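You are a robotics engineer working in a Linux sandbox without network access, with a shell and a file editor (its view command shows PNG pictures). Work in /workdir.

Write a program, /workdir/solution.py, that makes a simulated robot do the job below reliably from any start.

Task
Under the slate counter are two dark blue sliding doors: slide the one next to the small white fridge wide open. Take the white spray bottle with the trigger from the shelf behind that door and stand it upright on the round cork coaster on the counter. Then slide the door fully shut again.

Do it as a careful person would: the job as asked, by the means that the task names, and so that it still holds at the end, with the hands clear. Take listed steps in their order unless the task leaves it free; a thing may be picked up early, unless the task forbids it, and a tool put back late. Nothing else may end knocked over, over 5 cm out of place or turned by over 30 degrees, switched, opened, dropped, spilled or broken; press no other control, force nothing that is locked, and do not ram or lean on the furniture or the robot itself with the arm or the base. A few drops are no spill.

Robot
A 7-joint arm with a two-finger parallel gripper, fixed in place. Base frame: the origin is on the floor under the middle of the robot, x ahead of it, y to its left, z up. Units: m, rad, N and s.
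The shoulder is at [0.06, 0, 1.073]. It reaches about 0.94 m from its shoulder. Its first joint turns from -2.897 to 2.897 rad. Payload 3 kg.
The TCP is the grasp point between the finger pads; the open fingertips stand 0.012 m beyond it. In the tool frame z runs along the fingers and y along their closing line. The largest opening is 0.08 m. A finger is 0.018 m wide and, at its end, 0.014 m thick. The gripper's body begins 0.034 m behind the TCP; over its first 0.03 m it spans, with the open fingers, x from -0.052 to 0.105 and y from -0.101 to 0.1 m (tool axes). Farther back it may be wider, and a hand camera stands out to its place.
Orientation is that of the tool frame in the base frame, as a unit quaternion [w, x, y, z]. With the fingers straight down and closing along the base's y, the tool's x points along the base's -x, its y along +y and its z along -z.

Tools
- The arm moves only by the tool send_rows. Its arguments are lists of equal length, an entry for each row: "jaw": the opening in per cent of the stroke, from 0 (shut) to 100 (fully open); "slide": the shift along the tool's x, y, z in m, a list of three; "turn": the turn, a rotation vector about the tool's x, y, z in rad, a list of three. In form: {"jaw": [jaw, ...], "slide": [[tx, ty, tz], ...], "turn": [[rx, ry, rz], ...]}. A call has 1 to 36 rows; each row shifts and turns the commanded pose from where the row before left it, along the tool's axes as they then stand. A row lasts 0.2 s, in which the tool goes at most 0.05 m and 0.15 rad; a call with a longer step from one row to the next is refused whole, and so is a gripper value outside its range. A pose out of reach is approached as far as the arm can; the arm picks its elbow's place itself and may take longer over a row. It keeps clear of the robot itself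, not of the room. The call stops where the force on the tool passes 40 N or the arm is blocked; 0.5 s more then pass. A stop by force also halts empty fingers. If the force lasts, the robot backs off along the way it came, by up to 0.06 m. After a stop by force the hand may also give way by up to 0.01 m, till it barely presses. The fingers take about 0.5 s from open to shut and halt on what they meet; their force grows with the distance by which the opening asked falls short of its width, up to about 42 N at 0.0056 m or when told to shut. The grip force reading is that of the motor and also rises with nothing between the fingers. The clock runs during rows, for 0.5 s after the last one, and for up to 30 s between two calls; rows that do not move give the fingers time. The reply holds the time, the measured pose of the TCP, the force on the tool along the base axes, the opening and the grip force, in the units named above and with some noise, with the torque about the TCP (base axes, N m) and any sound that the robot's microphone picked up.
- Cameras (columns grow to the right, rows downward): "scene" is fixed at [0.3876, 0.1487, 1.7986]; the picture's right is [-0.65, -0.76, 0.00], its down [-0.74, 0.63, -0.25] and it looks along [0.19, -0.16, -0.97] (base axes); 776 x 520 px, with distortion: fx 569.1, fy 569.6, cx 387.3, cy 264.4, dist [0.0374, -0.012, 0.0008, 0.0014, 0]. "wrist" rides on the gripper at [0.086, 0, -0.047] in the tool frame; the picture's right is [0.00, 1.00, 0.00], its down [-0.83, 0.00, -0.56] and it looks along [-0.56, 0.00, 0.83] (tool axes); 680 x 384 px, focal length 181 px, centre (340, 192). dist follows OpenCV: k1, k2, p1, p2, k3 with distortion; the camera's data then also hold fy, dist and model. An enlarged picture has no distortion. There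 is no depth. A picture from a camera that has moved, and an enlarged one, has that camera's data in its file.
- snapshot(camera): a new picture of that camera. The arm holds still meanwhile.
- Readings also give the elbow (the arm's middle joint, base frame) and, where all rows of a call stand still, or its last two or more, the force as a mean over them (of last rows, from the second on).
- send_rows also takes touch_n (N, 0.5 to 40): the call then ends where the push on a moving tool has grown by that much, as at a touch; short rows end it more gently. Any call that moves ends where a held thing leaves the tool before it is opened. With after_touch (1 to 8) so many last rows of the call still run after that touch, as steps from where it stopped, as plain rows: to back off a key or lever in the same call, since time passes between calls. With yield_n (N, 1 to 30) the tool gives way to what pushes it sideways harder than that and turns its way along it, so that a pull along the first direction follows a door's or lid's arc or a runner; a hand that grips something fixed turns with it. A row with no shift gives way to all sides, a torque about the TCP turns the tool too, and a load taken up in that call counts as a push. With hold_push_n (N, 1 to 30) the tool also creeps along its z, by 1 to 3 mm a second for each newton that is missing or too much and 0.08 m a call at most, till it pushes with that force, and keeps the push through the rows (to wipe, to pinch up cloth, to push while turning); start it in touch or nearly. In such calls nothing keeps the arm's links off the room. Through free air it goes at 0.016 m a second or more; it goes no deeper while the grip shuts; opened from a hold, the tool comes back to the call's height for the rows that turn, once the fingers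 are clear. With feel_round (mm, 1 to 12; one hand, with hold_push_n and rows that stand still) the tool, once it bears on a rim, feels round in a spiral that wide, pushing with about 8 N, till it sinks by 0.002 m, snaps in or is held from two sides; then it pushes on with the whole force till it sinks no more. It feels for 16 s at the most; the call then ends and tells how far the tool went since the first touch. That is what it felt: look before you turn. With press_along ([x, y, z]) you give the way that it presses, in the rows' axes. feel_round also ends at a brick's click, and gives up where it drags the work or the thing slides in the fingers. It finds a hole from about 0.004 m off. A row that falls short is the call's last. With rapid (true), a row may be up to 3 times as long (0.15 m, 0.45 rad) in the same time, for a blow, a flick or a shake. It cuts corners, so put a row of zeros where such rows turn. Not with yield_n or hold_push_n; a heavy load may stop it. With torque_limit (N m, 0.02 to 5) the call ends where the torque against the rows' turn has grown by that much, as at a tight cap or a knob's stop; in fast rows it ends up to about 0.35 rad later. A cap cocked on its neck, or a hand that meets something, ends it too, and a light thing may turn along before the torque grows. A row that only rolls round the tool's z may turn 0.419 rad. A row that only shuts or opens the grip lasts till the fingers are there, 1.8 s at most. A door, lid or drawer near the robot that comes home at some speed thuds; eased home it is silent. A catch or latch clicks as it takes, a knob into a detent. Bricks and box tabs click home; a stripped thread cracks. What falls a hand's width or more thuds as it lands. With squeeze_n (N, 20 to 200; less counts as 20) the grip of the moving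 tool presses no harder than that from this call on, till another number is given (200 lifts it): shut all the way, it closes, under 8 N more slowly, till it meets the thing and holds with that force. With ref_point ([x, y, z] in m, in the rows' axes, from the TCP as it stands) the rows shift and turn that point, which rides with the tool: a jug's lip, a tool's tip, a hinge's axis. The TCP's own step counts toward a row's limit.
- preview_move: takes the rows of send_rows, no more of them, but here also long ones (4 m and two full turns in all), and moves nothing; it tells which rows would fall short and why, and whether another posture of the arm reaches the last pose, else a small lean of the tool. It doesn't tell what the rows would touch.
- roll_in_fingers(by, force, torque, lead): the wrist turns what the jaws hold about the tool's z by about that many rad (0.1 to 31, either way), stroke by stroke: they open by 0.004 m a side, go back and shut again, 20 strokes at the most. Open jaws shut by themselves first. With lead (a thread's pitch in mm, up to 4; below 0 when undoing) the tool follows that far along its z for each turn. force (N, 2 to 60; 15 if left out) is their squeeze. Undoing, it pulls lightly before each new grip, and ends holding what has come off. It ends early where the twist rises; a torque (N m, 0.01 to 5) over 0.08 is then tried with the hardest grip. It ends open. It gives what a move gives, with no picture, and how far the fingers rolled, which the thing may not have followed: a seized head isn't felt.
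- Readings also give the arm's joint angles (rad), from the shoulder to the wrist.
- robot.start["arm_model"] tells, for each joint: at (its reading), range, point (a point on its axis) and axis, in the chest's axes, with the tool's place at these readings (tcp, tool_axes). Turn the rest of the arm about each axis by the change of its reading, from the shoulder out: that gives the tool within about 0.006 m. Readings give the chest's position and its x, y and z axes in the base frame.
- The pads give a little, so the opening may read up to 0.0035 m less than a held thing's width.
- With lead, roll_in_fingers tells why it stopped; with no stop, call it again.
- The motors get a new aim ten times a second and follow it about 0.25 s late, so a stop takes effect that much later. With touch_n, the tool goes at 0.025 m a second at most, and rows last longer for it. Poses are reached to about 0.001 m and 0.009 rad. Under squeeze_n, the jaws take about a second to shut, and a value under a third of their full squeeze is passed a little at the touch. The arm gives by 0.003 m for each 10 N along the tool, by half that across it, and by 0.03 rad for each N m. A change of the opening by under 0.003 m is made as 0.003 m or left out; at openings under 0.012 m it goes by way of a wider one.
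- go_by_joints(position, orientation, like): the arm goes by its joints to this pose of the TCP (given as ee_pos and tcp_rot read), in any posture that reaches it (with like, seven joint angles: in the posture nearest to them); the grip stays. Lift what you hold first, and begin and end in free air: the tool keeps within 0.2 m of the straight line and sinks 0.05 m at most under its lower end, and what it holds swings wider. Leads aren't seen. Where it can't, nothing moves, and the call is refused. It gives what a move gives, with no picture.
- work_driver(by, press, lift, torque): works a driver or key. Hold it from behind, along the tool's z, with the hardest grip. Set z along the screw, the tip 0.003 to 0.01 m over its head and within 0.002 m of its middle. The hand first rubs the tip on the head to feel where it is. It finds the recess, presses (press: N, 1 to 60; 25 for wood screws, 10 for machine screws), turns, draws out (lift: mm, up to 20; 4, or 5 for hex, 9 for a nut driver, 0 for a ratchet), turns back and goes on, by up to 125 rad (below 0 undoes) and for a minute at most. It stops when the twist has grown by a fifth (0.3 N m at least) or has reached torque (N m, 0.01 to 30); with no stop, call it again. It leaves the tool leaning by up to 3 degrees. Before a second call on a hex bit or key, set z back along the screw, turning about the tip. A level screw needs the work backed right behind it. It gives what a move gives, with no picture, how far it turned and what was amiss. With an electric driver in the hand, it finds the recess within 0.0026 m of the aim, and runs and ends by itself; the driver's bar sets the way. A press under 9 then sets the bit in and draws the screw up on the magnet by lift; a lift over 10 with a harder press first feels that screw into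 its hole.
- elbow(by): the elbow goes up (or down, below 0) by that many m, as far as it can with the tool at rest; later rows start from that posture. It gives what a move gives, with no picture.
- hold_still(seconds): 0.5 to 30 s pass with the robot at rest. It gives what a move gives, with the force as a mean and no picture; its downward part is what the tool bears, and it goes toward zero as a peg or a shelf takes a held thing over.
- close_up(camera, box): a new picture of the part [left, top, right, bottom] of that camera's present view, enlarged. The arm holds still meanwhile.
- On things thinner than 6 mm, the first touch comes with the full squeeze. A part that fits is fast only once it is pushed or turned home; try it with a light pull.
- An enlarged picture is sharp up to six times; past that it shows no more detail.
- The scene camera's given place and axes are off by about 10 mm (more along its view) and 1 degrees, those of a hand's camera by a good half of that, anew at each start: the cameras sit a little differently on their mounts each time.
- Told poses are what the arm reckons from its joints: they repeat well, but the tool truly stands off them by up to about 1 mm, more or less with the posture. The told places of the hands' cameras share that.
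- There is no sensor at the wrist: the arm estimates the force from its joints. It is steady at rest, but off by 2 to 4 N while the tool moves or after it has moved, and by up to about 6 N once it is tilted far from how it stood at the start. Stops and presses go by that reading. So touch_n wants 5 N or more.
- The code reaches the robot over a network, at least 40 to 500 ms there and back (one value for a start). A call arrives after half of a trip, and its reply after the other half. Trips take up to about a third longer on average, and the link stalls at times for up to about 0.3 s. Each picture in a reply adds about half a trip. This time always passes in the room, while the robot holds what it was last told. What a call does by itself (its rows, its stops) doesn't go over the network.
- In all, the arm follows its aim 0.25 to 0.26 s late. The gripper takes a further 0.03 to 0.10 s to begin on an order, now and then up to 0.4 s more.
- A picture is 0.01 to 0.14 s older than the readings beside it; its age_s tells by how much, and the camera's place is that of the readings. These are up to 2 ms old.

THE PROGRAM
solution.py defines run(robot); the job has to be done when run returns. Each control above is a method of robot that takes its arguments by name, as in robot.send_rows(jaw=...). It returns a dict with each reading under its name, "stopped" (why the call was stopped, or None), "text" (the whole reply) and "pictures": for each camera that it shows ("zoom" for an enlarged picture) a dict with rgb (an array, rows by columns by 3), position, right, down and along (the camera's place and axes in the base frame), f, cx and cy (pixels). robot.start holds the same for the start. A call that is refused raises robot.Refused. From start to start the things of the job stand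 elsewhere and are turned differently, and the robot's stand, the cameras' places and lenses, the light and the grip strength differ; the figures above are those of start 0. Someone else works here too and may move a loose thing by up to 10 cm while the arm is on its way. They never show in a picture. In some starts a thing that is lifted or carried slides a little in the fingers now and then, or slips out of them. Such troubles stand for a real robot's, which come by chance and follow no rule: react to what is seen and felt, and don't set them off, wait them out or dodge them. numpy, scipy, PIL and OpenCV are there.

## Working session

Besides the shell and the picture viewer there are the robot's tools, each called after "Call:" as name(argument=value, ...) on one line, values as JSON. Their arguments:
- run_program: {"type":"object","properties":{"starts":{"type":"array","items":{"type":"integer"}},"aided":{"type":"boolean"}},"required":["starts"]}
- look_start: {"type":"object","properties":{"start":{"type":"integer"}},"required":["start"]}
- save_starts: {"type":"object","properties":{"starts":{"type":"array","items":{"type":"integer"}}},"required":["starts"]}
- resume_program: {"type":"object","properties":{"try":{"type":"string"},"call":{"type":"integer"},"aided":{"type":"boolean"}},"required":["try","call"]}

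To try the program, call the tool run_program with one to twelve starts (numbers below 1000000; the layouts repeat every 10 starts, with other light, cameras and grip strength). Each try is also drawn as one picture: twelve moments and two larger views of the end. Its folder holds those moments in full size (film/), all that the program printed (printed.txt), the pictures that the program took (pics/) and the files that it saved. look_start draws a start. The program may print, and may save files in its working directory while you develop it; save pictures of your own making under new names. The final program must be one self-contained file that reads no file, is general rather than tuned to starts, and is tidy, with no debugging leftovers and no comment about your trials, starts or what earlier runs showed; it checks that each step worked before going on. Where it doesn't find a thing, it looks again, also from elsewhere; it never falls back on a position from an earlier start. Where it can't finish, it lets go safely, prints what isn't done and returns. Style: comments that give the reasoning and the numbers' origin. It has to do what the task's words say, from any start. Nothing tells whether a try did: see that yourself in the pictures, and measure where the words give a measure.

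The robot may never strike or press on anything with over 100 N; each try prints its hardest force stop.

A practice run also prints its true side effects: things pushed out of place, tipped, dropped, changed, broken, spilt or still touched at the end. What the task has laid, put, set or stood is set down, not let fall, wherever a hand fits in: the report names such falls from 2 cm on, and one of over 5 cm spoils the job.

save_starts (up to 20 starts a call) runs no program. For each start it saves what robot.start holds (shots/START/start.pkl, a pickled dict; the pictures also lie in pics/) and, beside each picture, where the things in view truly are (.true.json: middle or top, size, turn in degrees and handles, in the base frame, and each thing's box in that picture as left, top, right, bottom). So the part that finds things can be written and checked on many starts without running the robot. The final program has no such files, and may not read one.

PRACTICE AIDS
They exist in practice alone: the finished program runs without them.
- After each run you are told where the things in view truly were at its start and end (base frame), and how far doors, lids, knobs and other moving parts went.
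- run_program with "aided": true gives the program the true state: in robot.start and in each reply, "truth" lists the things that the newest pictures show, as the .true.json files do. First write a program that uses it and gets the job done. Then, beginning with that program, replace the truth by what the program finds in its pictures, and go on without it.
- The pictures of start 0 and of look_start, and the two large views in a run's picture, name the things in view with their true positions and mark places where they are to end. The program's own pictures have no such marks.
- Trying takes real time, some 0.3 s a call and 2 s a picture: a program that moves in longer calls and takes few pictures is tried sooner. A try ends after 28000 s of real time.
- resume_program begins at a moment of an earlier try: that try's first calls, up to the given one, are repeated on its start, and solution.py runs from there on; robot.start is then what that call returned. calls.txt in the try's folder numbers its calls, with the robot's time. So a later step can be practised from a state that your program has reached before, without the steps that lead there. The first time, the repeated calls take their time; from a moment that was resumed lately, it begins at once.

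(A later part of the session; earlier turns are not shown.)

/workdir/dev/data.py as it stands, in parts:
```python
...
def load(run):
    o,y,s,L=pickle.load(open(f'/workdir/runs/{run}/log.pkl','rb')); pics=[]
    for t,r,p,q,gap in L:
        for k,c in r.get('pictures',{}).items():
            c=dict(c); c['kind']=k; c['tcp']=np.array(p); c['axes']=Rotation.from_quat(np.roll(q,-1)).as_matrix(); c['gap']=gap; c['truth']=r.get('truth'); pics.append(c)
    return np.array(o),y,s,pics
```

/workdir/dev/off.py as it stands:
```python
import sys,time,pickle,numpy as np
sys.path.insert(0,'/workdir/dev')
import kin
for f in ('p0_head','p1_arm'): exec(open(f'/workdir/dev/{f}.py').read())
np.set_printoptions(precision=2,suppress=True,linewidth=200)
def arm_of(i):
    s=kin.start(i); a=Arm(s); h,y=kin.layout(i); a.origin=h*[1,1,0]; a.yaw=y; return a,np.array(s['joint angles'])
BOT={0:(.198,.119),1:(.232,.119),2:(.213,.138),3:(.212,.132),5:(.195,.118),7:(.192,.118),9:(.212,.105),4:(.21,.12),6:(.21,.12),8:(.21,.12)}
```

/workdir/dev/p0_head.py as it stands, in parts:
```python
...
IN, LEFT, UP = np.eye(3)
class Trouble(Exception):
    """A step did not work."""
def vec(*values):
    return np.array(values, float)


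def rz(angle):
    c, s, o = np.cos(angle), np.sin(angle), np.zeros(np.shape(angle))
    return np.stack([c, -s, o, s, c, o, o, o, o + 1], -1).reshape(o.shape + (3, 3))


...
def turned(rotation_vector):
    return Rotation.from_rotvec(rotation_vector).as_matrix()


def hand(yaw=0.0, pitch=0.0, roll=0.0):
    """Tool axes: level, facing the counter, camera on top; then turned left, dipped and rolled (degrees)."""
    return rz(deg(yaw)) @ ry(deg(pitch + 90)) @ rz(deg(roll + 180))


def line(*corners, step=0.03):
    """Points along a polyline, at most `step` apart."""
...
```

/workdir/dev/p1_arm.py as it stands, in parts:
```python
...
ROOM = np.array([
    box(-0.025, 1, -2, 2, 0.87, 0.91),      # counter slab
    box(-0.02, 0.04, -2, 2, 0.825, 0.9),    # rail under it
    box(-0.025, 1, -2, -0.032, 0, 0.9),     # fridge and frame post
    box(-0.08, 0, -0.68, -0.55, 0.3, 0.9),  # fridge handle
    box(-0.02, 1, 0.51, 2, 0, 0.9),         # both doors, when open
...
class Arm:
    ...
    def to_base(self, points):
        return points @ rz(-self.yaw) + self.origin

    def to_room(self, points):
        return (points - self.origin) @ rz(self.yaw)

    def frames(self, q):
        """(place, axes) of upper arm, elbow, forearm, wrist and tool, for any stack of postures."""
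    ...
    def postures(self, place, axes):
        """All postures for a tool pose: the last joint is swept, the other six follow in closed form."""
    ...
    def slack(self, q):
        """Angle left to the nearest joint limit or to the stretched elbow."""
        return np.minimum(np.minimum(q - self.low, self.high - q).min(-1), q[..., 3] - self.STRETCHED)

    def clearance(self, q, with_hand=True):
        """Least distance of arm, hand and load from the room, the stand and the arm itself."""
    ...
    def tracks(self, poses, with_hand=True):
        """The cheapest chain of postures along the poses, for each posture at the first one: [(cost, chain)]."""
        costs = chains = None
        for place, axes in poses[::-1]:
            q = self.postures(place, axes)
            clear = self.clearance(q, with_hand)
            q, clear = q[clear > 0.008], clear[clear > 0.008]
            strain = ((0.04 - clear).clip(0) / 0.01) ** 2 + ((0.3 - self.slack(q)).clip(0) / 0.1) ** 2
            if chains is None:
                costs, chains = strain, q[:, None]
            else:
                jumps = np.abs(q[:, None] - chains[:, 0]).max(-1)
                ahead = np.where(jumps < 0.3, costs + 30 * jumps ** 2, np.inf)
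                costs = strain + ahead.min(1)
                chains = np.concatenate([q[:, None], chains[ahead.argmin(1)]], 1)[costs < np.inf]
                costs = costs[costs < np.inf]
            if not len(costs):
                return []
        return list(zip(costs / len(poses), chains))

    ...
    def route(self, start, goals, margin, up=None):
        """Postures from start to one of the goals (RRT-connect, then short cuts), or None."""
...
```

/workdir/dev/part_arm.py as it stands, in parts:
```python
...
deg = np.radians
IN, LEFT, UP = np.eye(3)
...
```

```bash
cd /workdir; cat > dev/p3_body.py <<'E'
class Body:
    """The robot's calls, in kitchen axes and with their outcome checked."""

    def __init__(self, robot):
        self.robot, self.state, self.arm = robot, robot.start, Arm(robot.start)
        self.jaw = 100.0

    def call(self, name, **arguments):
        try:
            reply = getattr(self.robot, name)(**arguments)
        except self.robot.Refused as refusal:
            raise Trouble(f"{name} was refused: {refusal}") from None
        if "ee_pos" in reply:
            self.state = reply
        return reply

    @property
    def posture(self):
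        return np.array(self.state["joint angles"])

    @property
    def place(self):
        return self.arm.to_room(np.array(self.state["ee_pos"]))

    @property
    def axes(self):
        return rz(-self.arm.yaw) @ Rotation.from_quat(np.roll(self.state["tcp_rot"], -1)).as_matrix()

    @property
    def force(self):
        return np.array(self.state["contact_force"]) @ rz(self.arm.yaw)

    @property
    def gap(self):
        return self.state["finger_gap"]

    def grip(self, gap):
        self.jaw = 100 * gap / 0.08
        self.call("send_rows", jaw=[self.jaw] * 4, slide=[[0, 0, 0]] * 4, turn=[[0, 0, 0]] * 4)

    def shift(self, by, step=0.015, axes=None, **options):
        """A straight move of the tool; tells whether something stopped it."""
        start = self.axes
        turn = np.zeros(3) if axes is None else Rotation.from_matrix(start.T @ axes).as_rotvec()
        n = int(np.clip(np.ceil(max(np.linalg.norm(by) / step, np.linalg.norm(turn) / 0.05)), 1, 36))
        slides = [(by / n @ start @ turned(turn * i / n)).tolist() for i in range(n)]
        reply = self.call("send_rows", jaw=[self.jaw] * n, slide=slides, turn=[(turn / n).tolist()] * n, **options)
        return bool(reply["stopped"])

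    def creep_to(self, place, axes=None):
        """A slow straight move close to things, on which nothing is to be touched."""
        if self.shift(place - self.place, 0.005, axes, touch_n=8) or np.linalg.norm(self.place - place) > 0.003:
            raise Trouble("the hand did not get to its place")

    def take_posture(self, q, pose=None):
        place, axes = pose or self.arm.frames(q)[-1]
        turn = np.roll(Rotation.from_matrix(rz(self.arm.yaw) @ axes).as_quat(), 1)
        reply = self.call("go_by_joints", position=self.arm.to_base(place).tolist(), orientation=turn.tolist(), like=q.tolist())
        if reply["stopped"] or np.linalg.norm(self.place - place) > 0.006 or np.abs(self.posture - q).max() > 0.35:
            raise Trouble(f"the arm did not get to its posture ({reply['stopped']})")

    def follow(self, path, stray=0.03):
        """Go through the postures, in one call wherever they lie on a line to within `stray` rad."""
        path, i = np.array([self.posture, *path]), 0
        while i < len(path) - 1:
            j = i + 1
            while j + 1 < len(path):
                chord, between = path[j + 1] - path[i], path[i:j + 1] - path[i]
                off = between - np.outer((between @ chord / (chord @ chord + 1e-9)).clip(0, 1), chord)
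                if np.abs(chord).max() > 0.7 or np.abs(off).max() > stray:
                    break
                j += 1
            self.take_posture(path[j])
            i = j

    def travel(self, plans, up=None):
        """Go to the start of one of the cheapest plans (cost, chain, ...) and return that plan."""
        if not plans:
            raise Trouble("the place is out of the arm's reach")
        plans = sorted(plans, key=lambda plan: plan[0])
        for spread, margin in ((0.3, 0.05), (0.3, 0.05), (1.5, 0.03), (20, 0.015)):
            good = [plan for plan in plans if plan[0] <= plans[0][0] + spread]
            path = self.arm.route(self.posture, [plan[1][0] for plan in good], margin, up)
            if path is None:
                continue
            try:
                self.follow(path[1:])
            except Trouble:
                if self.state["stopped"]:
                    raise
                continue
            return min(good, key=lambda plan: np.abs(plan[1][0] - path[-1]).max())
        raise Trouble("no free way was found")


E
cat > dev/log.py <<'E'


def say(*a):
    with open("trace.txt", "a") as f:
        print(*a, file=f)


LOG = []
_call = Body.call


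def _logged(self, name, **arguments):
    import time
    try:
        r = _call(self, name, **arguments)
    except Trouble as e:
        say("REFUSED", e)
        raise
    extra = ""
    if name == "go_by_joints":
        extra = "off %.2f" % np.abs(self.posture - arguments["like"]).max()
    if name == "send_rows":
        extra = str({k: v for k, v in arguments.items() if k not in ("jaw", "slide", "turn")})
    if "ee_pos" in r:
        say(len(LOG) + 1, name[:7], r["time"], np.round(self.place, 4), "F", np.round(self.force, 1), "gap", r["finger_gap"], "q", np.round(self.posture, 2),
            "cl %.3f sl %.2f" % (self.arm.clearance(self.posture, False), self.arm.slack(self.posture)), extra, r["stopped"] or "",
            [l for l in r["text"].split("\n") if "sound" in l or "hear" in l] or "")
    else:
        say(len(LOG) + 1, name)
    LOG.append((name, r, self.state["ee_pos"], self.state["tcp_rot"], self.state["finger_gap"]))
    return r


Body.call = _logged
np.set_printoptions(precision=4, suppress=True, linewidth=250)


def save(b):
    import pickle
    pickle.dump((b.arm.origin, b.arm.yaw, b.robot.start, LOG), open("log.pkl", "wb"))


def aided_place(b):
    for t in b.robot.start["truth"]:
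        if "sliding door" in t["name"]:
            v = np.array(t["axis"]) / np.linalg.norm(t["axis"])
            b.arm.origin, b.arm.yaw = (np.array(t["handles"][0]) - t["now"] * v) * [1, 1, 0], np.arctan2(-v[0], v[1])
E
cat > dev/t5.py <<'E'


def run(robot):
    b = Body(robot)
    aided_place(b)
    try:
        plans = []
        for z in (0.53, 0.57, 0.615):
            for p in (-5, 0, 5, 10):
                poses = [(x, hand(0, p)) for x in line(vec(-.07, 0, z), vec(-.008, 0, z), vec(-.008, .45, z), vec(-.05, .45, z))]
                plans += [(c, ch, z, p) for c, ch in b.arm.tracks(poses, False)]
        b.grip(0.024)
        c, chain, z, p = b.travel(plans)
        say(c, z, p)
        b.creep_to(vec(-.008, 0, z), hand(0, p))
        b.grip(0)
        r = robot.preview_move(jaw=[0] * 12, slide=[[0, -0.05, 0]] * 12, turn=[[0, 0, 0]] * 12)
        say({k: v for k, v in r.items() if k != "pictures"})
        vs = b.arm.frames(chain)[-1][0]
        for k in range(6):
            b.shift(0.075 * LEFT)
            want = chain[np.linalg.norm(vs - b.place, axis=1).argmin()]
            q = b.arm.postures(b.place, b.axes)
            q = q[np.linalg.norm(q - want, axis=1).argmin()]
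            say("want", q, "diff", np.abs(q - b.posture).max())
            if np.abs(q - b.posture).max() > 0.05:
                b.take_posture(q, (b.place, b.axes))
    finally:
        save(b)
E
cat dev/p0_head.py dev/p1_arm.py dev/p3_body.py dev/log.py dev/t5.py > solution.py
```

```text
(no output)
```

Call:
run_program(starts=[5,1,6], aided=true)

```text
start 5: the program ran to its end; ended at 33 s after 20 calls; force stops 0; side effects: counter right door is still touched; picture: runs/010_start5/film.png
truly, at the start (base frame, m): shelf cupboard sliding door middle [0.708, 0.02, 0.441], slid to 0.0 (shut 0.0, open 0.54); cork coaster middle [0.777, 0.018, 0.913], turned 123.0 degrees
truly, at the end (base frame, m): shelf cupboard sliding door middle [0.709, 0.454, 0.441], slid to 0.4339 (shut 0.0, open 0.54); desengordurante bottle middle [0.883, -0.15, 0.575], turned -90.0 degrees; cork coaster middle [0.777, 0.018, 0.913], turned 123.0 degrees; sponge middle [0.863, 0.01, 0.456]; desengordurante bottle trigger middle [0.883, -0.113, 0.665], turned to -0.0 degrees (shut 0.0, open 20.0)
truly, parts that move: shelf cupboard sliding door slides from 0 (shut) to 540 (open) mm: 0 at the start, 0 to 433.9 on the way, 433.9 at the end; small fridge door turns from 0 (shut) to 112 (open) degrees: 0 at the start, 0 to 0 on the way, 0 at the end; desengordurante bottle trigger turns from 0 (shut) to 20 (open) degrees: -0 at the start, -0 to -0 on the way, -0 at the end

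start 1: the program ran to its end; ended at 35 s after 23 calls; force stops 0; side effects: counter right door is still touched; picture: runs/010_start1/film.png
truly, at the start (base frame, m): shelf cupboard sliding door middle [0.487, 0.303, 0.441], slid to 0.0 (shut 0.0, open 0.54); cork coaster middle [0.623, 0.392, 0.913], turned 115.0 degrees; lid middle [0.495, 0.665, 1.143], turned -65.0 degrees
truly, at the end (base frame, m): shelf cupboard sliding door middle [0.177, 0.613, 0.441], slid to 0.4383 (shut 0.0, open 0.54); desengordurante bottle middle [0.756, 0.333, 0.575], turned -45.0 degrees; cork coaster middle [0.623, 0.392, 0.913], turned 115.0 degrees; sponge middle [0.629, 0.431, 0.456]
truly, parts that move: shelf cupboard sliding door slides from 0 (shut) to 540 (open) mm: 0 at the start, 0 to 438.3 on the way, 438.3 at the end; small fridge door turns from 0 (shut) to 112 (open) degrees: 0 at the start, 0 to 0 on the way, 0 at the end

start 6: the program ran to its end; ended at 30 s after 19 calls; force stops 0; side effects: counter right door is still touched; picture: runs/010_start6/film.png
truly, at the start (base frame, m): shelf cupboard sliding door middle [0.381, 0.551, 0.441], slid to 0.0 (shut 0.0, open 0.54); cork coaster middle [0.472, 0.641, 0.913], turned 113.0 degrees
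truly, at the end (base frame, m): shelf cupboard sliding door middle [0.072, 0.859, 0.441], slid to 0.4368 (shut 0.0, open 0.54); desengordurante bottle middle [0.625, 0.577, 0.575], turned -45.0 degrees; cork coaster middle [0.472, 0.641, 0.913], turned 113.0 degrees; sponge middle [0.498, 0.676, 0.456]; desengordurante bottle trigger middle [0.599, 0.603, 0.665], turned to -0.0 degrees (shut 0.0, open 20.0)
truly, parts that move: shelf cupboard sliding door slides from 0 (shut) to 540 (open) mm: 0 at the start, 0 to 436.8 on the way, 436.8 at the end; small fridge door turns from 0 (shut) to 112 (open) degrees: 0 at the start, 0 to 0 on the way, 0 at the end; desengordurante bottle trigger turns from 0 (shut) to 20 (open) degrees: -0 at the start, -0 to -0 on the way, -0 at the end
```

```bash
cd /workdir; cat runs/010_start5/trace.txt | cut -c1-900; echo; cat runs/010_start1/trace.txt | cut -c1-400
```

```text
1 send_ro 2.3 [-0.2533  0.3993  1.2077] F [-0.1 -0.1 -0.2] gap 0.0242 q [ 0.26 -0.51  0.06  2.23  0.03  1.43  0.31] cl 0.078 sl 0.81 {}  
2 go_by_j 4.2 [-0.2257  0.3866  0.9835] F [ 0.8 -1.9 -1.4] gap 0.0242 q [ 0.26  0.01  0.11  2.26 -0.18  1.36  0.2 ] cl 0.144 sl 0.78 off 0.02  
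3 go_by_j 6.1 [-0.324   0.3506  0.7525] F [ 2.2 -1.8 -2.1] gap 0.0242 q [ 0.26  0.58  0.1   2.29 -0.28  1.22  0.13] cl 0.090 sl 0.74 off 0.02  
4 go_by_j 7.4 [-0.3764  0.3369  0.7006] F [ 1.3 -3.9 -2. ] gap 0.0242 q [ 0.25  0.74  0.12  2.3  -0.31  1.18  0.12] cl 0.100 sl 0.73 off 0.01  
5 go_by_j 9.2 [-0.3274  0.3697  0.6367] F [ 0.8 -1.7 -0.6] gap 0.0242 q [-0.23  1.01  0.23  2.08  0.33  1.12 -0.07] cl 0.068 sl 0.72 off 0.01  
6 go_by_j 10.9 [-0.1875  0.2993  0.5902] F [ 1.5 -0.6 -2.3] gap 0.0242 q [-0.69  1.27  0.32  1.86  0.99  1.06 -0.26] cl 0.069 sl 0.46 off 0.00  
7 go_by_j 12.7 [-0.1016  0.0766  0.5645] F [ 2.   1.7 -0.5] gap 0.0242 q [-1.16  1.52  0.45  1.66  1.64  1.04 -0.4 ] cl 0.146 sl 0.21 off 0.01  
8 go_by_j 14.1 [-0.0699 -0.0005  0.6153] F [-1.   0.9 -3.5] gap 0.0242 q [-1.33  1.57  0.59  1.66  1.89  1.11 -0.24] cl 0.143 sl 0.16 off 0.03  
1.2536371823812233 0.615 -5
9 send_ro 17.5 [-0.0089  0.0004  0.6153] F [-1.7  0.4 -2.1] gap 0.0242 q [-1.12  1.57  0.56  1.49  2.04  1.12 -0.18] cl 0.081 sl 0.16 {'touch_n': 8}  
10 send_ro 19.2 [-0.0091 -0.0001  0.6154] F [-2.3 -1.  -1.8] gap 0.012 q [-1.12  1.57  0.56  1.49  2.04  1.12 -0.17] cl 0.081 sl 0.16 {}  
{'stopped': None, 'text': 'would fall short: row 12 (row 12: joint 2, 5 at its end (1 is at the shoulder); short by 0.041 m and 0.0 rad; another posture of the arm reaches the last pose)', 'would fall short': 'row 12 (row 12: joint 2, 5 at its end (1 is at the shoulder); short by 0.041 m and 0.0 rad; another posture of the arm reaches the last pose)', 'truth': [{'name': 'shelf cupboard sliding door', 'centre': [0.708, 0.02, 0.441], 'handles': [[0.688, -0.268, 0.56]], 'moves': 'slides', 'axis': [0.0, 1.0, 0.0], 'now': 0.0002, 'shut_open': [0.0, 0.54]}, {'name': 'cork coaster', 'centre': [0.777, 0.018, 0.913],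 'size': [0.094, 0.094, 0.006], 'yaw': 123.0, 'tilt': 0, 'foot_top_z': [0.91, 0.916]}, {'name': 'small fridge door', 'centre': [0.705, -0.606, 0.451], 'handles': [[0.642, -0.816, 0.666]], 'moves': 'turns', 'axis': [0.0, 0.0, -1.0], 'pivot': [0.694, -0.357, 0.452], 'now': 0.0, 'shut_op
11 send_ro 21.2 [-0.0091  0.0705  0.6152] F [ -1.6 -10.9   0.6] gap 0.012 q [-1.06  1.54  0.55  1.61  2.15  1.19 -0.3 ] cl 0.080 sl 0.18 {}  
want [-0.8484  1.4368  0.3543  1.6391  2.3501  1.3491 -0.1977] diff 0.20958377306926956
12 go_by_j 22.4 [-0.009   0.0717  0.6154] F [-0.4  0.1 -3. ] gap 0.012 q [-0.86  1.44  0.37  1.64  2.33  1.34 -0.2 ] cl 0.081 sl 0.28 off 0.02  
13 send_ro 24.2 [-0.009   0.1409  0.6155] F [-1.5 -9.4  1.1] gap 0.012 q [-0.83  1.46  0.43  1.72  2.4   1.38 -0.33] cl 0.080 sl 0.27 {}  
want [-0.7543  1.4233  0.3653  1.7318  2.468   1.4229 -0.2877] diff 0.0766604050060471
14 go_by_j 25.3 [-0.009   0.1408  0.6155] F [ 1.1 -1.3 -1.7] gap 0.012 q [-0.77  1.43  0.38  1.73  2.45  1.41 -0.29] cl 0.080 sl 0.30 off 0.02  
15 send_ro 27.0 [-0.0091  0.2118  0.6157] F [ -1.1 -10.9  -1.2] gap 0.0122 q [-0.72  1.46  0.44  1.78  2.51  1.45 -0.41] cl 0.080 sl 0.26 {}  
want [-0.6795  1.4409  0.4086  1.7847  2.5514  1.4774 -0.3777] diff 0.04353033603998857
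16 send_ro 28.7 [-0.0089  0.2867  0.6154] F [-2.2 -9.2 -0.3] gap 0.0122 q [-0.66  1.52  0.51  1.79  2.57  1.49 -0.52] cl 0.080 sl 0.21 {}  
want [-0.5925  1.4797  0.4641  1.8006  2.6335  1.5268 -0.4677] diff 0.06748641957639923
17 go_by_j 29.7 [-0.009   0.2867  0.6154] F [-0.3 -0.9 -1.6] gap 0.012 q [-0.61  1.49  0.47  1.8   2.61  1.52 -0.47] cl 0.080 sl 0.24 off 0.02  
18 send_ro 31.4 [-0.009   0.3588  0.6157] F [-5.3 -9.8  2.8] gap 0.0122 q [-0.53  1.55  0.55  1.78  2.67  1.55 -0.57] cl 0.080 sl 0.18 {}  
want [-0.5161  1.5393  0.5352  1.7809  2.6902  1.5578 -0.5577] diff 0.020165329246117025
19 send_ro 33.1 [-0.0092  0.4336  0.6157] F [ -3.1 -11.   -0.7] gap 0.0122 q [-0.44  1.63  0.62  1.72  2.72  1.57 -0.66] cl 0.080 sl 0.10 {}  
want [-0.4276  1.6191  0.6167  1.7206  2.7352  1.577  -0.6477] diff 0.014218429034388969

1 send_ro 2.0 [-0.1529  0.6092  1.2081] F [-0.1 -0.1  0. ] gap 0.0242 q [ 1.33 -0.46  0.04  2.18  0.02  1.42  1.37] cl 0.130 sl 0.71 {}  
2 go_by_j 3.3 [-0.1683  0.6153  1.1821] F [ 0.  -2.7  1.6] gap 0.0242 q [ 1.27 -0.43  0.19  2.2  -0.1   1.46  1.13] cl 0.098 sl 0.84 off 0.02  
3 go_by_j 5.0 [-0.0722  0.235   1.055 ] F [ 0.8 -0.8  1.2] gap 0.0242 q [ 0.72 -0.06 -0.01  2.21 -0.57  1.46  0.52] cl 0.137 sl 0.83 off 0.01  
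4 go_by_j 7.1 [-0.2283 -0.0194  0.9808] F [ 2.2 -0.5  2.4] gap 0.0242 q [ 0.4   0.2  -0.27  2.2  -0.87  1.43  0.16] cl 0.120 sl 0.84 off 0.06  
5 go_by_j 8.1 [-0.2734 -0.0382  0.9405] F [-0.8 -0.4  2.3] gap 0.0242 q [ 0.33  0.27 -0.32  2.21 -0.82  1.36  0.21] cl 0.110 sl 0.83 off 0.05  
6 go_by_j 10.5 [-0.2738  0.0095  0.7938] F [ 1.  -0.8  1.4] gap 0.0242 q [ 0.08  0.58 -0.19  2.06 -0.21  1.27  0.17] cl 0.056 sl 0.98 off 0.01  
7 go_by_j 12.1 [-0.2131  0.0501  0.6795] F [-0.6 -0.   1.7] gap 0.0242 q [-0.13  0.88 -0.06  1.9   0.4   1.2   0.1 ] cl 0.055 sl 0.85 off 0.01  
8 go_by_j 13.7 [-0.1425  0.0441  0.5947] F [-1.  -0.8  0.2] gap 0.0242 q [-0.31  1.16  0.06  1.74  1.03  1.13  0.01] cl 0.102 sl 0.56 off 0.01  
9 go_by_j 15.3 [-0.1066 -0.0153  0.524 ] F [-0.7 -1.8 -0.9] gap 0.0242 q [-0.52  1.46  0.21  1.56  1.66  1.06 -0.1 ] cl 0.147 sl 0.27 off 0.02  
10 go_by_j 16.2 [-0.097  -0.027   0.5212] F [-0.2 -0.8 -2.1] gap 0.0242 q [-0.54  1.49  0.25  1.53  1.75  1.05 -0.12] cl 0.144 sl 0.23 off 0.03  
11 go_by_j 17.1 [-0.07   -0.0001  0.5303] F [-1.1 -2.5 -0.4] gap 0.0242 q [-0.51  1.5   0.27  1.58  1.87  1.12 -0.02] cl 0.130 sl 0.23 off 0.02  
1.273246692301575 0.53 10
12 send_ro 20.3 [-0.0076 -0.0001  0.5299] F [-0.3 -2.5 -0.8] gap 0.0242 q [-0.42  1.56  0.33  1.44  1.9   1.04  0.04] cl 0.068 sl 0.17 {'touch_n': 8}  
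13 send_ro 21.9 [-0.0076  0.0002  0.5299] F [-0.4 -1.4 -0.5] gap 0.012 q [-0.42  1.56  0.33  1.44  1.9   1.04  0.03] cl 0.068 sl 0.17 {}  
{'stopped': None, 'text': 'every row is in reach', 'every row is in reach': '', 'truth': [{'name': 'shelf cupboard sliding door', 'centre': [0.487, 0.303, 0.441], 'handles': [[0.676, 0.085, 0.56]], 'moves': 'slides', 'axis': [-0.71, 0.71, 0.0], 'now': 0.0, 'shut_open': [0.0, 0.54]}, {'name': 'cork coaster', 'centre': [0.623, 0.392, 0.913], 'size': [0.094, 0.094, 0.006], 'yaw': 115.0, 'tilt': 0, 'f
14 send_ro 23.5 [-0.0078  0.072   0.5297] F [ 0.  -6.5 -0.6] gap 0.012 q [-0.44  1.53  0.38  1.61  1.99  1.04 -0.15] cl 0.068 sl 0.20 {}  
want [-0.0498  1.4424  0.0408  1.6494  2.3101  1.3306  0.0123] diff 0.3882114804187247
15 go_by_j 24.9 [-0.0077  0.075   0.5299] F [-2.5  5.7  3.4] gap 0.012 q [-0.09  1.44  0.08  1.65  2.28  1.31 -0.01] cl 0.068 sl 0.28 off 0.04  
16 send_ro 26.4 [-0.0078  0.1432  0.5301] F [-1.1 -8.5 -0.7] gap 0.012 q [-0.08  1.43  0.14  1.78  2.34  1.34 -0.15] cl 0.068 sl 0.30 {}  
want [-0.0587  1.427   0.1302  1.78    2.3514  1.3463 -0.1377] diff 0.018255796057945653
17 send_ro 28.1 [-0.0074  0.2188  0.5304] F [-0.4 -7.4 -1.2] gap 0.012 q [-0.04  1.44  0.21  1.88  2.42  1.38 -0.27] cl 0.068 sl 0.29 {}  
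want [ 0.0429  1.4235  0.1545  1.8894  2.4749  1.4282 -0.2277] diff 0.0809489417941379
18 go_by_j 28.9 [-0.0074  0.2188  0.5304] F [-1.1 -2.8 -1.2] gap 0.012 q [ 0.    1.43  0.18  1.88  2.44  1.41 -0.25] cl 0.068 sl 0.30 off 0.04  
19 send_ro 30.5 [-0.0078  0.2906  0.5301] F [-1.3 -7.   0.5] gap 0.012 q [ 0.03  1.47  0.26  1.95  2.51  1.44 -0.37] cl 0.068 sl 0.26 {}  
want [ 0.1189  1.4447  0.2085  1.9564  2.5744  1.4899 -0.3177] diff 0.08785184841726969
20 go_by_j 31.3 [-0.0078  0.2906  0.5301] F [ 0.1 -1.9  0.2] gap 0.012 q [ 0.08  1.45  0.23  1.95  2.54  1.47 -0.34] cl 0.068 sl 0.27 off 0.04  
21 send_ro 32.9 [-0.0077  0.3624  0.5301] F [-1.6 -8.4 -1.3] gap 0.012 q [ 0.12  1.51  0.32  1.98  2.61  1.51 -0.45] cl 0.068 sl 0.22 {}  
want [ 0.14    1.5006  0.3038  1.9842  2.626   1.5197 -0.4377] diff 0.025010744604545262
22 send_ro 34.5 [-0.0078  0.4382  0.5303] F [-3.7 -7.4  1.1] gap 0.012 q [ 0.18  1.58  0.4   1.98  2.68  1.56 -0.55] cl 0.041 sl 0.15 {}  
want [ 0.1764  1.5831  0.4041  1.9792  2.6759  1.5519 -0.5577] diff 0.007128602290499941
```

```bash
cd /workdir; python3 - <<'E'
import re
s=open('dev/p1_arm.py').read()
s=s.replace("""                jumps = np.abs(q[:, None] - chains[:, 0]).max(-1)
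                ahead = np.where(jumps < 0.3, costs + 30 * jumps ** 2, np.inf)""","""                jumps = np.linalg.norm(q[:, None] - chains[:, 0], axis=-1)
                ahead = np.where(jumps < 0.4, costs + 50 * jumps ** 2, np.inf)""")
open('dev/p1_arm.py','w').write(s)
E
cat > dev/an4.py <<'E'
exec(open('/workdir/dev/off.py').read())
import json
def coaster(i,a):
    for t in json.load(open(f'/workdir/shots/{i}/pics/000_scene.true.json'))['things']:
        if 'coaster' in t['name']: return a.to_room(np.array(t['centre']))
BALLS=[(0,0.028,0.035,0.035),(0,-0.028,0.035,0.035),(0,0.028,0.09,0.035),(0,-0.028,0.09,0.035),(0,0,0.14,0.035),(0,0.035,0.245,0.028),(0,-0.02,0.255,0.025)]
for i in range(10):
    a,q0=arm_of(i); a.room=ROOM; t=time.time(); out=[]
    u,v=BOT[i]
    if i in (3,5): u=0.155
    g=vec(u,v,0.627)
    for yaw in range(-40,21,5):
        for p in (-5,0,5,10):
            R=hand(yaw,p); d=rz(deg(yaw))@IN
            poses=[(x,R) for x in line(g-d*0.11,g,g+0.015*UP,g+0.015*UP-d*(g[0]-0.03)/d[0])]
            tr=a.tracks(poses)
            if tr:
                c,ch=min(tr,key=lambda x:x[0]); out.append((round(c,2),yaw,p,round(a.clearance(ch).min(),3),round(a.slack(ch).min(),2),ch[4],ch[-1]))
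    out.sort(key=lambda x:x[0])
    print(i,len(out),'%.1fs'%(time.time()-t)); 
    for o in out[:2]: print('   ',*o)
    if not out: continue
    c,yaw,p,_,_,qg,qe=out[0]
    R=hand(yaw,p)
    a.load=[(4,*((vec(x,y,z)-0.187*UP)@R),r) for x,y,z,r in BALLS]
    up=UP@R
    co=coaster(i,a); g2=vec(co[0],co[1],0.916+0.187); plans=[]; t=time.time()
    for y2 in range(-45,46,15):
        R2=rz(deg(y2-yaw))@R; d=rz(deg(y2))@IN
        a.load,keep=[],a.load
        tr=a.tracks([(x,R2) for x in line(g2+0.05*UP-0.1*d,g2+0.05*UP,g2,g2-0.1*d)])
        a.load=keep
        plans+=[(c+(y2-yaw)**2/2000,ch,y2) for c,ch in tr]
    plans.sort(key=lambda x:x[0]); good=[p for p in plans if p[0]<plans[0][0]+0.3]
    print('   place',co,len(plans),len(good),round(plans[0][0],2),plans[0][2],plans[0][1][0],'%.1fs'%(time.time()-t)); t=time.time()
    path=a.route(qe,[p[1][0] for p in good],0.04,up)
    print('   route',None if path is None else len(path),'%.1fs'%(time.time()-t))
    if path is not None and '-v' in sys.argv:
        for q in path[::4]+[path[-1]]:
            pl,ax=a.frames(q)[-1]; print('        ',pl,np.degrees(np.arctan2(ax[1,2],ax[0,2])).round(),np.degrees(np.arccos(min(1,(ax@up)[2]))).round(1),q,a.clearance(q).round(3))
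E
python3 dev/an4.py -v
```

```text
0 30 0.8s
    1.97 -25 -5 0.022 0.14 [ 0.06  1.58 -0.14  1.05 -2.59  1.15 -0.14] [ 0.39  1.28 -0.18  1.84 -2.37  1.52  0.1 ]
    2.06 -25 0 0.019 0.18 [ 0.11  1.54 -0.22  1.08 -2.52  1.02 -0.11] [ 0.39  1.23 -0.2   1.87 -2.38  1.41  0.1 ]
   place [0.09 0.25 0.91] 1057 164 0.51 -45 [-0.91  0.86  1.6   2.26 -2.44  2.02 -1.16] 0.5s
   route 35 0.3s
         [0.03 0.2  0.64] -25.0 0.0 [ 0.39  1.28 -0.18  1.84 -2.37  1.52  0.1 ] 0.073
         [-0.15 -0.02  0.63] -63.0 0.0 [-0.04  1.28 -0.04  2.03 -2.08  1.7   0.16] 0.076
         [-0.21 -0.09  0.71] -95.0 0.0 [-0.36  1.03  0.1   2.12 -1.8   1.74 -0.01] 0.072
         [-0.29 -0.18  0.86] -127.0 0.0 [-0.59  0.68  0.1   2.17 -1.49  1.75 -0.29] 0.071
         [-0.28 -0.13  1.  ] -141.0 0.0 [-0.52  0.37  0.14  2.21 -1.22  1.94 -0.51] 0.05
         [-0.17  0.14  1.1 ] -114.0 0.0 [-0.12  0.19  0.44  2.19 -1.11  2.18 -0.64] 0.081
         [-0.11  0.31  1.12] -80.0 0.0 [-0.02  0.23  0.72  2.15 -1.37  2.1  -0.75] 0.048
         [-0.04  0.44  1.14] -49.0 0.0 [-0.13  0.31  0.98  2.1  -1.76  1.89 -0.88] 0.045
         [0.01 0.4  1.15] -41.0 0.0 [-0.5   0.3   1.21  2.15 -1.96  1.68 -0.91] 0.058
         [0.02 0.32 1.15] -45.0 0.0 [-0.75  0.27  1.29  2.21 -2.    1.59 -0.89] 0.056
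1 23 0.8s
    2.31 -20 0 0.025 0.09 [-0.05  1.64  0.63  1.19  2.63  1.   -0.41] [-0.43  1.43  0.55  2.07  2.49  1.46 -0.62]
    2.59 -15 0 0.017 0.1 [-0.05  1.62  0.6   1.18  2.53  0.96 -0.32] [-0.43  1.38  0.51  2.03  2.41  1.38 -0.53]
   place [0.18 0.25 0.91] 1042 66 0.76 -45 [-0.63  0.83  1.74  2.38 -2.45  1.67 -1.16] 0.5s
   route 44 0.6s
         [0.03 0.19 0.64] -20.0 0.0 [-0.43  1.43  0.55  2.07  2.49  1.46 -0.62] 0.072
         [-0.07  0.23  0.63] 5.0 0.0 [-0.46  1.31  0.35  2.19  2.    1.38 -0.43] 0.104
         [-0.15  0.23  0.66] 28.0 0.0 [-0.49  1.15  0.22  2.25  1.52  1.36 -0.24] 0.116
         [-0.22  0.23  0.7 ] 52.0 0.0 [-0.52  0.98  0.15  2.3   1.03  1.4  -0.05] 0.082
         [-0.3   0.24  0.77] 81.0 0.0 [-0.54  0.8   0.17  2.32  0.51  1.53  0.12] 0.076
         [-0.37  0.22  0.84] 117.0 0.0 [-0.57  0.64  0.3   2.34 -0.01  1.76  0.18] 0.051
         [-0.43  0.15  0.91] 148.0 0.0 [-0.65  0.46  0.48  2.37 -0.47  1.98  0.03] 0.046
         [-0.43  0.05  0.98] 174.0 0.0 [-0.77  0.34  0.72  2.36 -0.89  2.08 -0.24] 0.097
         [-0.34 -0.03  1.07] -160.0 0.0 [-0.88  0.24  1.    2.29 -1.25  2.06 -0.58] 0.095
         [-0.21 -0.06  1.16] -135.0 0.0 [-0.99  0.21  1.29  2.17 -1.55  1.93 -0.88] 0.096
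         [0.01 0.08 1.16] -88.0 0.0 [-0.9   0.29  1.56  2.23 -1.9   1.63 -0.94] 0.058
         [0.11 0.33 1.15] -45.0 0.0 [-0.76  0.36  1.77  2.33 -2.18  1.35 -0.92] 0.056
2 16 0.7s
    1.83 -15 -5 0.018 0.17 [-0.04  1.56 -0.42  1.25 -2.06  1.13 -0.08] [ 0.16  1.28 -0.2   1.83 -1.99  1.47  0.04]
    1.98 -20 -5 0.019 0.16 [-0.06  1.56 -0.38  1.2  -1.97  1.15 -0.17] [ 0.02  1.28 -0.04  1.76 -2.    1.58 -0.08]
   place [0.19 0.27 0.91] 611 170 0.35 -30 [-0.99  0.95  1.37  1.86 -2.51  2.01 -1.25] 0.3s
   route 32 0.3s
         [0.03 0.19 0.64] -15.0 0.0 [ 0.16  1.28 -0.2   1.83 -1.99  1.47  0.04] 0.073
         [-0.04  0.25  0.64] -18.0 0.0 [ 0.47  1.3  -0.27  1.82 -1.64  1.39 -0.01] 0.092
         [-0.11  0.4   0.75] -6.0 0.0 [ 0.83  1.08 -0.42  1.91 -1.58  1.28 -0.17] 0.061
         [-0.17  0.51  0.92] 4.0 0.0 [ 1.16  0.77 -0.65  2.01 -1.6   1.17 -0.42] 0.111
         [-0.21  0.53  1.07] 7.0 0.0 [ 1.47  0.47 -0.95  2.1  -1.63  1.14 -0.67] 0.14
         [-0.17  0.48  1.19] 2.0 0.0 [ 1.78  0.21 -1.31  2.13 -1.7   1.22 -0.88] 0.151
         [-0.08  0.42  1.24] -8.0 0.0 [ 2.1  -0.05 -1.74  2.08 -1.83  1.39 -1.03] 0.137
         [0.04 0.35 1.22] -21.0 0.0 [ 2.36 -0.3  -2.13  1.94 -1.96  1.56 -1.05] 0.119
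         [0.11 0.32 1.15] -30.0 0.0 [ 2.54 -0.49 -2.38  1.81 -2.01  1.66 -1.01] 0.056
3 20 0.5s
    2.98 -35 5 0.024 0.08 [-0.22  1.65 -0.02  0.78 -2.61  0.83 -0.32] [ 0.03  1.23 -0.11  1.68 -2.52  1.24 -0.05]
    3.09 -40 5 0.027 0.05 [-0.3   1.68  0.15  0.75 -2.63  0.9  -0.47] [-0.11  1.23  0.08  1.68 -2.5   1.34 -0.2 ]
   place [0.16 0.26 0.91] 1197 148 0.49 -45 [-1.02  0.8   1.42  1.94 -2.37  1.48 -1.22] 0.5s
   route 21 0.2s
         [0.03 0.22 0.64] -35.0 0.0 [ 0.03  1.23 -0.11  1.68 -2.52  1.24 -0.05] 0.066
         [-0.07  0.09  0.7 ] -67.0 0.0 [-0.28  1.05  0.07  1.88 -2.19  1.4  -0.21] 0.047
         [-0.17  0.01  0.78] -97.0 0.0 [-0.58  0.84  0.25  2.03 -1.88  1.57 -0.33] 0.043
         [-0.18 -0.04  0.97] -109.0 0.0 [-0.68  0.48  0.29  2.05 -1.67  1.56 -0.63] 0.052
         [-0.05  0.1   1.14] -88.0 0.0 [-0.54  0.21  0.44  2.   -1.65  1.46 -0.96] 0.046
         [0.09 0.33 1.15] -45.0 0.0 [-0.41  0.3   0.57  1.89 -1.99  1.07 -0.98] 0.056
         [0.09 0.33 1.15] -45.0 0.0 [-0.41  0.3   0.57  1.89 -1.99  1.07 -0.98] 0.056
4 27 0.8s
    2.62 -20 -5 0.019 0.11 [ 0.05  1.62 -0.18  0.98 -2.66  1.09 -0.08] [ 0.43  1.29 -0.26  1.86 -2.43  1.5   0.19]
    2.7 -25 -5 0.02 0.1 [ 0.    1.62 -0.07  0.95 -2.64  1.12 -0.2 ] [ 0.35  1.27 -0.14  1.84 -2.39  1.54  0.07]
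   place [0.14 0.25 0.91] 1084 167 0.6 -30 [ 1.57  1.46 -1.85  2.04 -1.88 -0.1   0.07] 0.5s
   route 34 0.6s
         [0.03 0.19 0.64] -20.0 0.0 [ 0.43  1.29 -0.26  1.86 -2.43  1.5   0.19] 0.073
         [-0.08  0.1   0.67] -52.0 0.0 [ 0.16  1.15 -0.02  2.07 -2.08  1.68  0.08] 0.078
         [-0.15  0.08  0.76] -78.0 0.0 [-0.09  0.9   0.25  2.24 -1.72  1.85 -0.04] 0.063
         [-0.19  0.1   0.89] -94.0 0.0 [-0.28  0.57  0.51  2.39 -1.42  1.97 -0.19] 0.049
         [-0.17  0.11  1.01] -91.0 0.0 [-0.48  0.23  0.76  2.49 -1.43  1.92 -0.45] 0.08
         [-0.12  0.17  1.1 ] -76.0 0.0 [-0.66 -0.06  1.04  2.49 -1.49  1.68 -0.69] 0.045
         [-0.06  0.31  1.16] -54.0 0.0 [-0.85 -0.33  1.34  2.36 -1.49  1.31 -0.84] 0.064
         [0.01 0.31 1.16] -39.0 0.0 [-1.15 -0.44  1.46  2.27 -1.72  0.92 -0.71] 0.066
         [0.07 0.3  1.18] -30.0 0.0 [-1.45 -0.57  1.54  2.1  -1.94  0.6  -0.51] 0.086
         [0.05 0.3  1.15] -30.0 0.0 [-1.4  -0.64  1.53  2.18 -1.92  0.6  -0.44] 0.056
5 35 0.7s
    1.65 -35 0 0.043 0.12 [-0.12  1.61  0.04  0.93 -2.57  1.07 -0.35] [ 0.03  1.27  0.06  1.68 -2.48  1.45 -0.17]
    1.67 -35 5 0.026 0.17 [-0.14  1.56  0.07  0.97 -2.56  0.98 -0.38] [-0.01  1.22  0.09  1.71 -2.49  1.37 -0.2 ]
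   place [0.09 0.29 0.91] 1242 246 0.37 -45 [ 2.26 -0.96 -1.56  2.13 -2.48  1.94 -1.25] 0.6s
   route 31 0.5s
         [0.03 0.21 0.64] -35.0 0.0 [ 0.03  1.27  0.06  1.68 -2.48  1.45 -0.17] 0.071
         [-0.02  0.32  0.64] -35.0 0.0 [ 0.43  1.26 -0.06  1.75 -2.12  1.46 -0.08] 0.055
         [-0.1   0.44  0.68] -33.0 0.0 [ 0.8   1.12 -0.12  1.91 -1.81  1.43 -0.09] 0.044
         [-0.11  0.54  0.83] -26.0 0.0 [ 1.06  0.76 -0.25  2.08 -1.74  1.34 -0.28] 0.049
         [-0.11  0.58  1.  ] -19.0 0.0 [ 1.27  0.35 -0.47  2.23 -1.84  1.22 -0.51] 0.041
         [-0.11  0.55  1.13] -15.0 0.0 [ 1.5  -0.07 -0.75  2.36 -1.99  1.2  -0.77] 0.072
         [-0.08  0.45  1.19] -19.0 0.0 [ 1.68 -0.43 -1.05  2.4  -2.18  1.31 -0.99] 0.099
         [-0.03  0.37  1.18] -26.0 0.0 [ 1.86 -0.77 -1.32  2.37 -2.43  1.5  -1.17] 0.084
         [0.   0.34 1.15] -30.0 0.0 [ 1.96 -0.96 -1.45  2.32 -2.59  1.61 -1.25] 0.056
6 18 0.6s
    2.16 -20 0 0.025 0.1 [ 0.85  1.63 -0.    0.88 -2.64  1.   -0.29] [ 1.15  1.23 -0.07  1.81 -2.45  1.44 -0.02]
    2.2 -25 0 0.034 0.07 [ 0.85  1.66  0.03  0.83 -2.54  1.03 -0.38] [ 1.06  1.24  0.07  1.77 -2.41  1.51 -0.14]
   place [0.15 0.29 0.91] 539 40 0.43 -30 [ 0.16  0.71  1.39  2.01 -2.33  1.64 -1.13] 0.4s
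   route 37 0.6s
         [0.03 0.19 0.64] -20.0 0.0 [ 1.15  1.23 -0.07  1.81 -2.45  1.44 -0.02] 0.072
         [-0.05  0.17  0.66] -40.0 0.0 [ 1.29  1.15 -0.08  1.93 -1.96  1.48 -0.03] 0.059
         [-0.15 -0.02  0.69] -85.0 0.0 [ 0.99  1.05 -0.05  2.   -1.47  1.53 -0.09] 0.058
         [-0.2  -0.15  0.77] -109.0 0.0 [ 0.55  0.87  0.08  2.07 -1.44  1.66 -0.19] 0.049
         [-0.22 -0.24  0.87] -116.0 0.0 [ 0.14  0.66  0.28  2.14 -1.6   1.74 -0.36] 0.042
         [-0.24 -0.31  0.97] -116.0 0.0 [-0.25  0.45  0.56  2.22 -1.75  1.74 -0.55] 0.076
         [-0.24 -0.33  1.06] -111.0 0.0 [-0.64  0.27  0.9   2.28 -1.84  1.62 -0.72] 0.128
         [-0.21 -0.32  1.12] -102.0 0.0 [-1.    0.14  1.26  2.29 -1.88  1.43 -0.81] 0.134
         [ 0.03 -0.03  1.15] -54.0 0.0 [-0.58  0.29  1.4   2.2  -2.16  1.27 -0.89] 0.049
         [0.05 0.31 1.15] -15.0 0.0 [-0.13  0.46  1.45  2.15 -2.39  1.18 -0.95] 0.056
         [0.05 0.31 1.15] -15.0 0.0 [-0.13  0.46  1.45  2.15 -2.39  1.18 -0.95] 0.056
7 30 0.8s
    1.75 -20 -5 0.026 0.15 [ 0.15  1.58 -0.29  1.11 -2.58  1.12  0.01] [ 0.46  1.31 -0.29  1.86 -2.42  1.48  0.22]
    1.8 -30 -5 0.023 0.15 [-0.03  1.57  0.01  1.06 -2.62  1.22 -0.26] [ 0.22  1.26  0.01  1.82 -2.4   1.62 -0.05]
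   place [0.17 0.25 0.91] 1018 132 0.57 -30 [-0.69  0.23  1.05  2.14 -2.25  1.21 -0.8 ] 0.5s
   route 40 0.7s
         [0.03 0.18 0.64] -20.0 0.0 [ 0.46  1.31 -0.29  1.86 -2.42  1.48  0.22] 0.073
         [-0.06  0.08  0.69] -55.0 0.0 [ 0.28  1.11 -0.15  2.04 -1.97  1.53  0.05] 0.05
         [-0.14  0.03  0.76] -84.0 0.0 [ 0.11  0.9  -0.04  2.17 -1.59  1.62 -0.07] 0.053
         [-0.2  -0.04  0.88] -106.0 0.0 [-0.22  0.59  0.11  2.3  -1.45  1.76 -0.25] 0.047
         [-0.23 -0.07  1.  ] -116.0 0.0 [-0.49  0.25  0.29  2.4  -1.42  1.83 -0.48] 0.074
         [-0.25 -0.06  1.11] -115.0 0.0 [-0.74 -0.1   0.58  2.5  -1.39  1.77 -0.72] 0.115
         [-0.24 -0.01  1.18] -110.0 0.0 [-0.99 -0.43  0.87  2.53 -1.27  1.57 -0.94] 0.124
         [-0.2   0.04  1.21] -102.0 0.0 [-1.19 -0.71  1.1   2.48 -1.1   1.3  -1.1 ] 0.124
         [-0.09  0.13  1.22] -84.0 0.0 [-1.35 -0.99  1.28  2.34 -0.88  0.94 -1.24] 0.13
         [0.02 0.23 1.19] -63.0 0.0 [-1.51 -1.24  1.41  2.17 -0.61  0.56 -1.33] 0.095
         [0.1  0.32 1.15] -45.0 0.0 [-1.62 -1.43  1.47  2.02 -0.39  0.28 -1.37] 0.056
8 15 0.7s
    2.28 -10 -5 0.024 0.12 [ 0.22  1.61  0.52  1.23  2.71  1.18 -0.35] [-0.11  1.44  0.51  1.98  2.54  1.57 -0.56]
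    2.62 -10 0 0.019 0.13 [ 0.17  1.6   0.58  1.26  2.7   1.06 -0.41] [-0.19  1.44  0.57  2.01  2.54  1.44 -0.62]
   place [0.19 0.26 0.91] 824 26 0.75 -30 [-0.01  0.17  1.14  2.2  -2.23  1.19 -0.77] 0.4s
   route 43 0.3s
         [0.03 0.15 0.64] -10.0 0.0 [-0.11  1.44  0.51  1.98  2.54  1.57 -0.56] 0.073
         [-0.07  0.18  0.63] 18.0 0.0 [-0.06  1.31  0.26  2.11  2.07  1.57 -0.36] 0.107
         [-0.15  0.17  0.66] 42.0 0.0 [-0.02  1.16  0.08  2.18  1.63  1.59 -0.21] 0.1
         [-0.21  0.15  0.73] 70.0 0.0 [ 0.02  0.97 -0.03  2.2   1.14  1.67 -0.03] 0.103
         [-0.27  0.13  0.82] 101.0 0.0 [ 0.06  0.75 -0.05  2.18  0.63  1.85  0.1 ] 0.079
         [-0.3   0.1   0.93] 132.0 0.0 [0.09 0.54 0.04 2.15 0.21 2.11 0.11] 0.067
         [-0.31  0.07  1.02] 166.0 0.0 [ 0.12  0.36  0.26  2.14 -0.24  2.32 -0.06] 0.052
         [-0.28  0.04  1.05] -167.0 0.0 [ 0.12  0.3   0.46  2.17 -0.63  2.33 -0.27] 0.07
         [-0.19  0.02  1.09] -134.0 0.0 [ 0.13  0.25  0.65  2.18 -1.09  2.24 -0.57] 0.078
         [-0.05  0.08  1.15] -102.0 0.0 [ 0.15  0.22  0.85  2.11 -1.49  2.04 -0.85] 0.057
         [0.08 0.23 1.16] -63.0 0.0 [ 0.18  0.37  1.05  2.04 -1.94  1.76 -0.95] 0.059
         [0.12 0.33 1.15] -45.0 0.0 [ 0.2   0.46  1.14  2.02 -2.14  1.64 -0.98] 0.056
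9 26 0.7s
    3.22 -35 0 0.022 0.07 [-0.2   1.66  0.15  0.85 -2.68  1.05 -0.41] [ 0.09  1.22  0.08  1.84 -2.42  1.56 -0.11]
    3.22 -30 0 0.018 0.1 [-0.11  1.63 -0.04  0.88 -2.64  0.98 -0.26] [ 0.24  1.22 -0.12  1.86 -2.41  1.45  0.04]
   place [0.19 0.26 0.91] 1215 232 0.42 -45 [-0.78  0.7   1.33  1.95 -2.3   1.65 -1.13] 0.6s
   route 31 0.3s
         [0.03 0.23 0.64] -35.0 0.0 [ 0.09  1.22  0.08  1.84 -2.42  1.56 -0.11] 0.071
         [-0.02  0.31  0.65] -42.0 0.0 [ 0.46  1.19 -0.04  1.87 -1.96  1.5  -0.07] 0.063
         [-0.11  0.36  0.69] -57.0 0.0 [ 0.74  1.06 -0.09  2.   -1.45  1.5  -0.09] 0.054
         [-0.18  0.45  0.79] -69.0 0.0 [ 0.92  0.84 -0.03  2.02 -1.05  1.7  -0.25] 0.084
         [-0.14  0.58  0.94] -54.0 0.0 [ 0.79  0.61  0.25  1.95 -1.34  1.88 -0.53] 0.061
         [-0.12  0.69  1.08] -35.0 0.0 [ 0.62  0.48  0.55  1.88 -1.66  1.84 -0.84] 0.056
         [-0.04  0.67  1.17] -28.0 0.0 [ 0.27  0.39  0.78  1.85 -1.84  1.65 -1.03] 0.073
         [0.09 0.47 1.2 ] -35.0 0.0 [-0.27  0.32  0.91  1.87 -1.96  1.38 -1.07] 0.1
         [0.12 0.33 1.15] -45.0 0.0 [-0.42  0.37  0.83  1.92 -2.03  1.38 -0.98] 0.056
```

```bash
cd /workdir; cat > dev/an5.py <<'E'
exec(open('/workdir/dev/off.py').read())
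def neck(a,u,v):
    g=vec(u,v,0.627); out=[]
    for yaw in range(-40,21,5):
        for p in (-5,0,5,10):
            R=hand(yaw,p); d=rz(deg(yaw))@IN
            tr=a.tracks([(x,R) for x in line(g-d*0.06,g,g+0.015*UP)])
            if tr:
                c,ch=min(tr,key=lambda x:x[0]); out.append((round(c,2),yaw,p,round(a.clearance(ch).min(),3),round(a.slack(ch).min(),2)))
    return sorted(out)
def nozzle(a,u,v,ue):
    g=vec(u,v+0.057,0.701); out=[]
    for yaw in range(-30,11,5):
      for roll in (-90,90):
        for p in (0,-3,-6,-10):
            d=rz(deg(yaw))@IN; R=hand(yaw,p,roll); R1=hand(yaw,0,roll)
            e=vec(ue,g[1]+0.01,g[2])
            pts=line(g+0.008*UP,e+0.008*UP,step=0.02)
            poses=[(x,R) for x in line(g-R[:,2]*0.06,g)]+[(x,hand(yaw,p*(1-k/(len(pts)-1)),roll)) for k,x in enumerate(pts)]+[(x,R1) for x in line(e,e-0.06*d)]
            tr=a.tracks(poses)
            if tr:
                c,ch=min(tr,key=lambda x:x[0]); out.append((round(c,2),yaw,p,roll,round(a.clearance(ch).min(),3),round(a.slack(ch).min(),2)))
    return sorted(out)
for i in (3,5,9,0):
    a,q0=arm_of(i); a.room=ROOM; u,v=BOT[i]
    for du in (0,0.015,0.03,0.05):
        n=neck(a,u+du,v); z=nozzle(a,u+du,v,0.15)
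        print(i,round(u+du,3),'neck',len(n),n[:2],'nozzle',len(z),z[:3])
E
python3 dev/an5.py | sed 's/np.float64//g'
```

```text
3 0.212 neck 0 [] nozzle 0 []
3 0.227 neck 0 [] nozzle 0 []
3 0.242 neck 0 [] nozzle 0 []
3 0.262 neck 0 [] nozzle 0 []
5 0.195 neck 0 [] nozzle 4 [((10.32), -15, -10, 90, (0.009), (0.07)), ((10.41), -15, -10, -90, (0.009), (0.08)), ((10.8), -20, -10, 90, (0.011), (0.04))]
5 0.21 neck 0 [] nozzle 0 []
5 0.225 neck 0 [] nozzle 0 []
5 0.245 neck 0 [] nozzle 0 []
9 0.212 neck 26 [((5.56), -10, 0, (0.023), (0.08)), ((5.68), -10, -5, (0.029), (0.05))] nozzle 11 [((8.72), -15, -10, 90, (0.008), (0.12)), ((8.73), -20, -10, -90, (0.01), (0.1)), ((8.75), -20, -10, 90, (0.01), (0.1))]
9 0.227 neck 4 [((9.15), -35, 10, (0.016), (0.05)), ((9.84), -30, 5, (0.014), (0.05))] nozzle 6 [((9.49), -20, -10, 90, (0.008), (0.09)), ((9.51), -20, -10, -90, (0.008), (0.08)), ((9.81), -15, -10, 90, (0.008), (0.07))]
9 0.242 neck 0 [] nozzle 2 [((10.65), -20, -10, 90, (0.008), (0.04)), ((10.71), -20, -10, -90, (0.009), (0.06))]
9 0.262 neck 0 [] nozzle 0 []
0 0.198 neck 31 [((3.39), -15, -5, (0.019), (0.13)), ((3.61), -20, -5, (0.023), (0.14))] nozzle 18 [((7.51), -10, -10, -90, (0.008), (0.16)), ((7.59), -15, -10, -90, (0.013), (0.12)), ((7.59), -15, -10, 90, (0.013), (0.13))]
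0 0.213 neck 24 [((5.42), -40, 10, (0.021), (0.08)), ((5.71), -20, -5, (0.018), (0.1))] nozzle 10 [((8.39), -15, -10, -90, (0.01), (0.11)), ((8.47), -15, -10, 90, (0.01), (0.1)), ((8.64), -10, -10, -90, (0.008), (0.12))]
0 0.228 neck 15 [((7.33), -10, 0, (0.021), (0.04)), ((7.77), -20, -5, (0.017), (0.03))] nozzle 7 [((9.09), -15, -10, 90, (0.008), (0.1)), ((9.15), -15, -10, -90, (0.009), (0.09)), ((9.73), -20, -10, -90, (0.012), (0.04))]
0 0.248 neck 0 [] nozzle 2 [((10.97), -15, -10, -90, (0.009), (0.05)), ((11.07), -15, -10, 90, (0.008), (0.06))]
```

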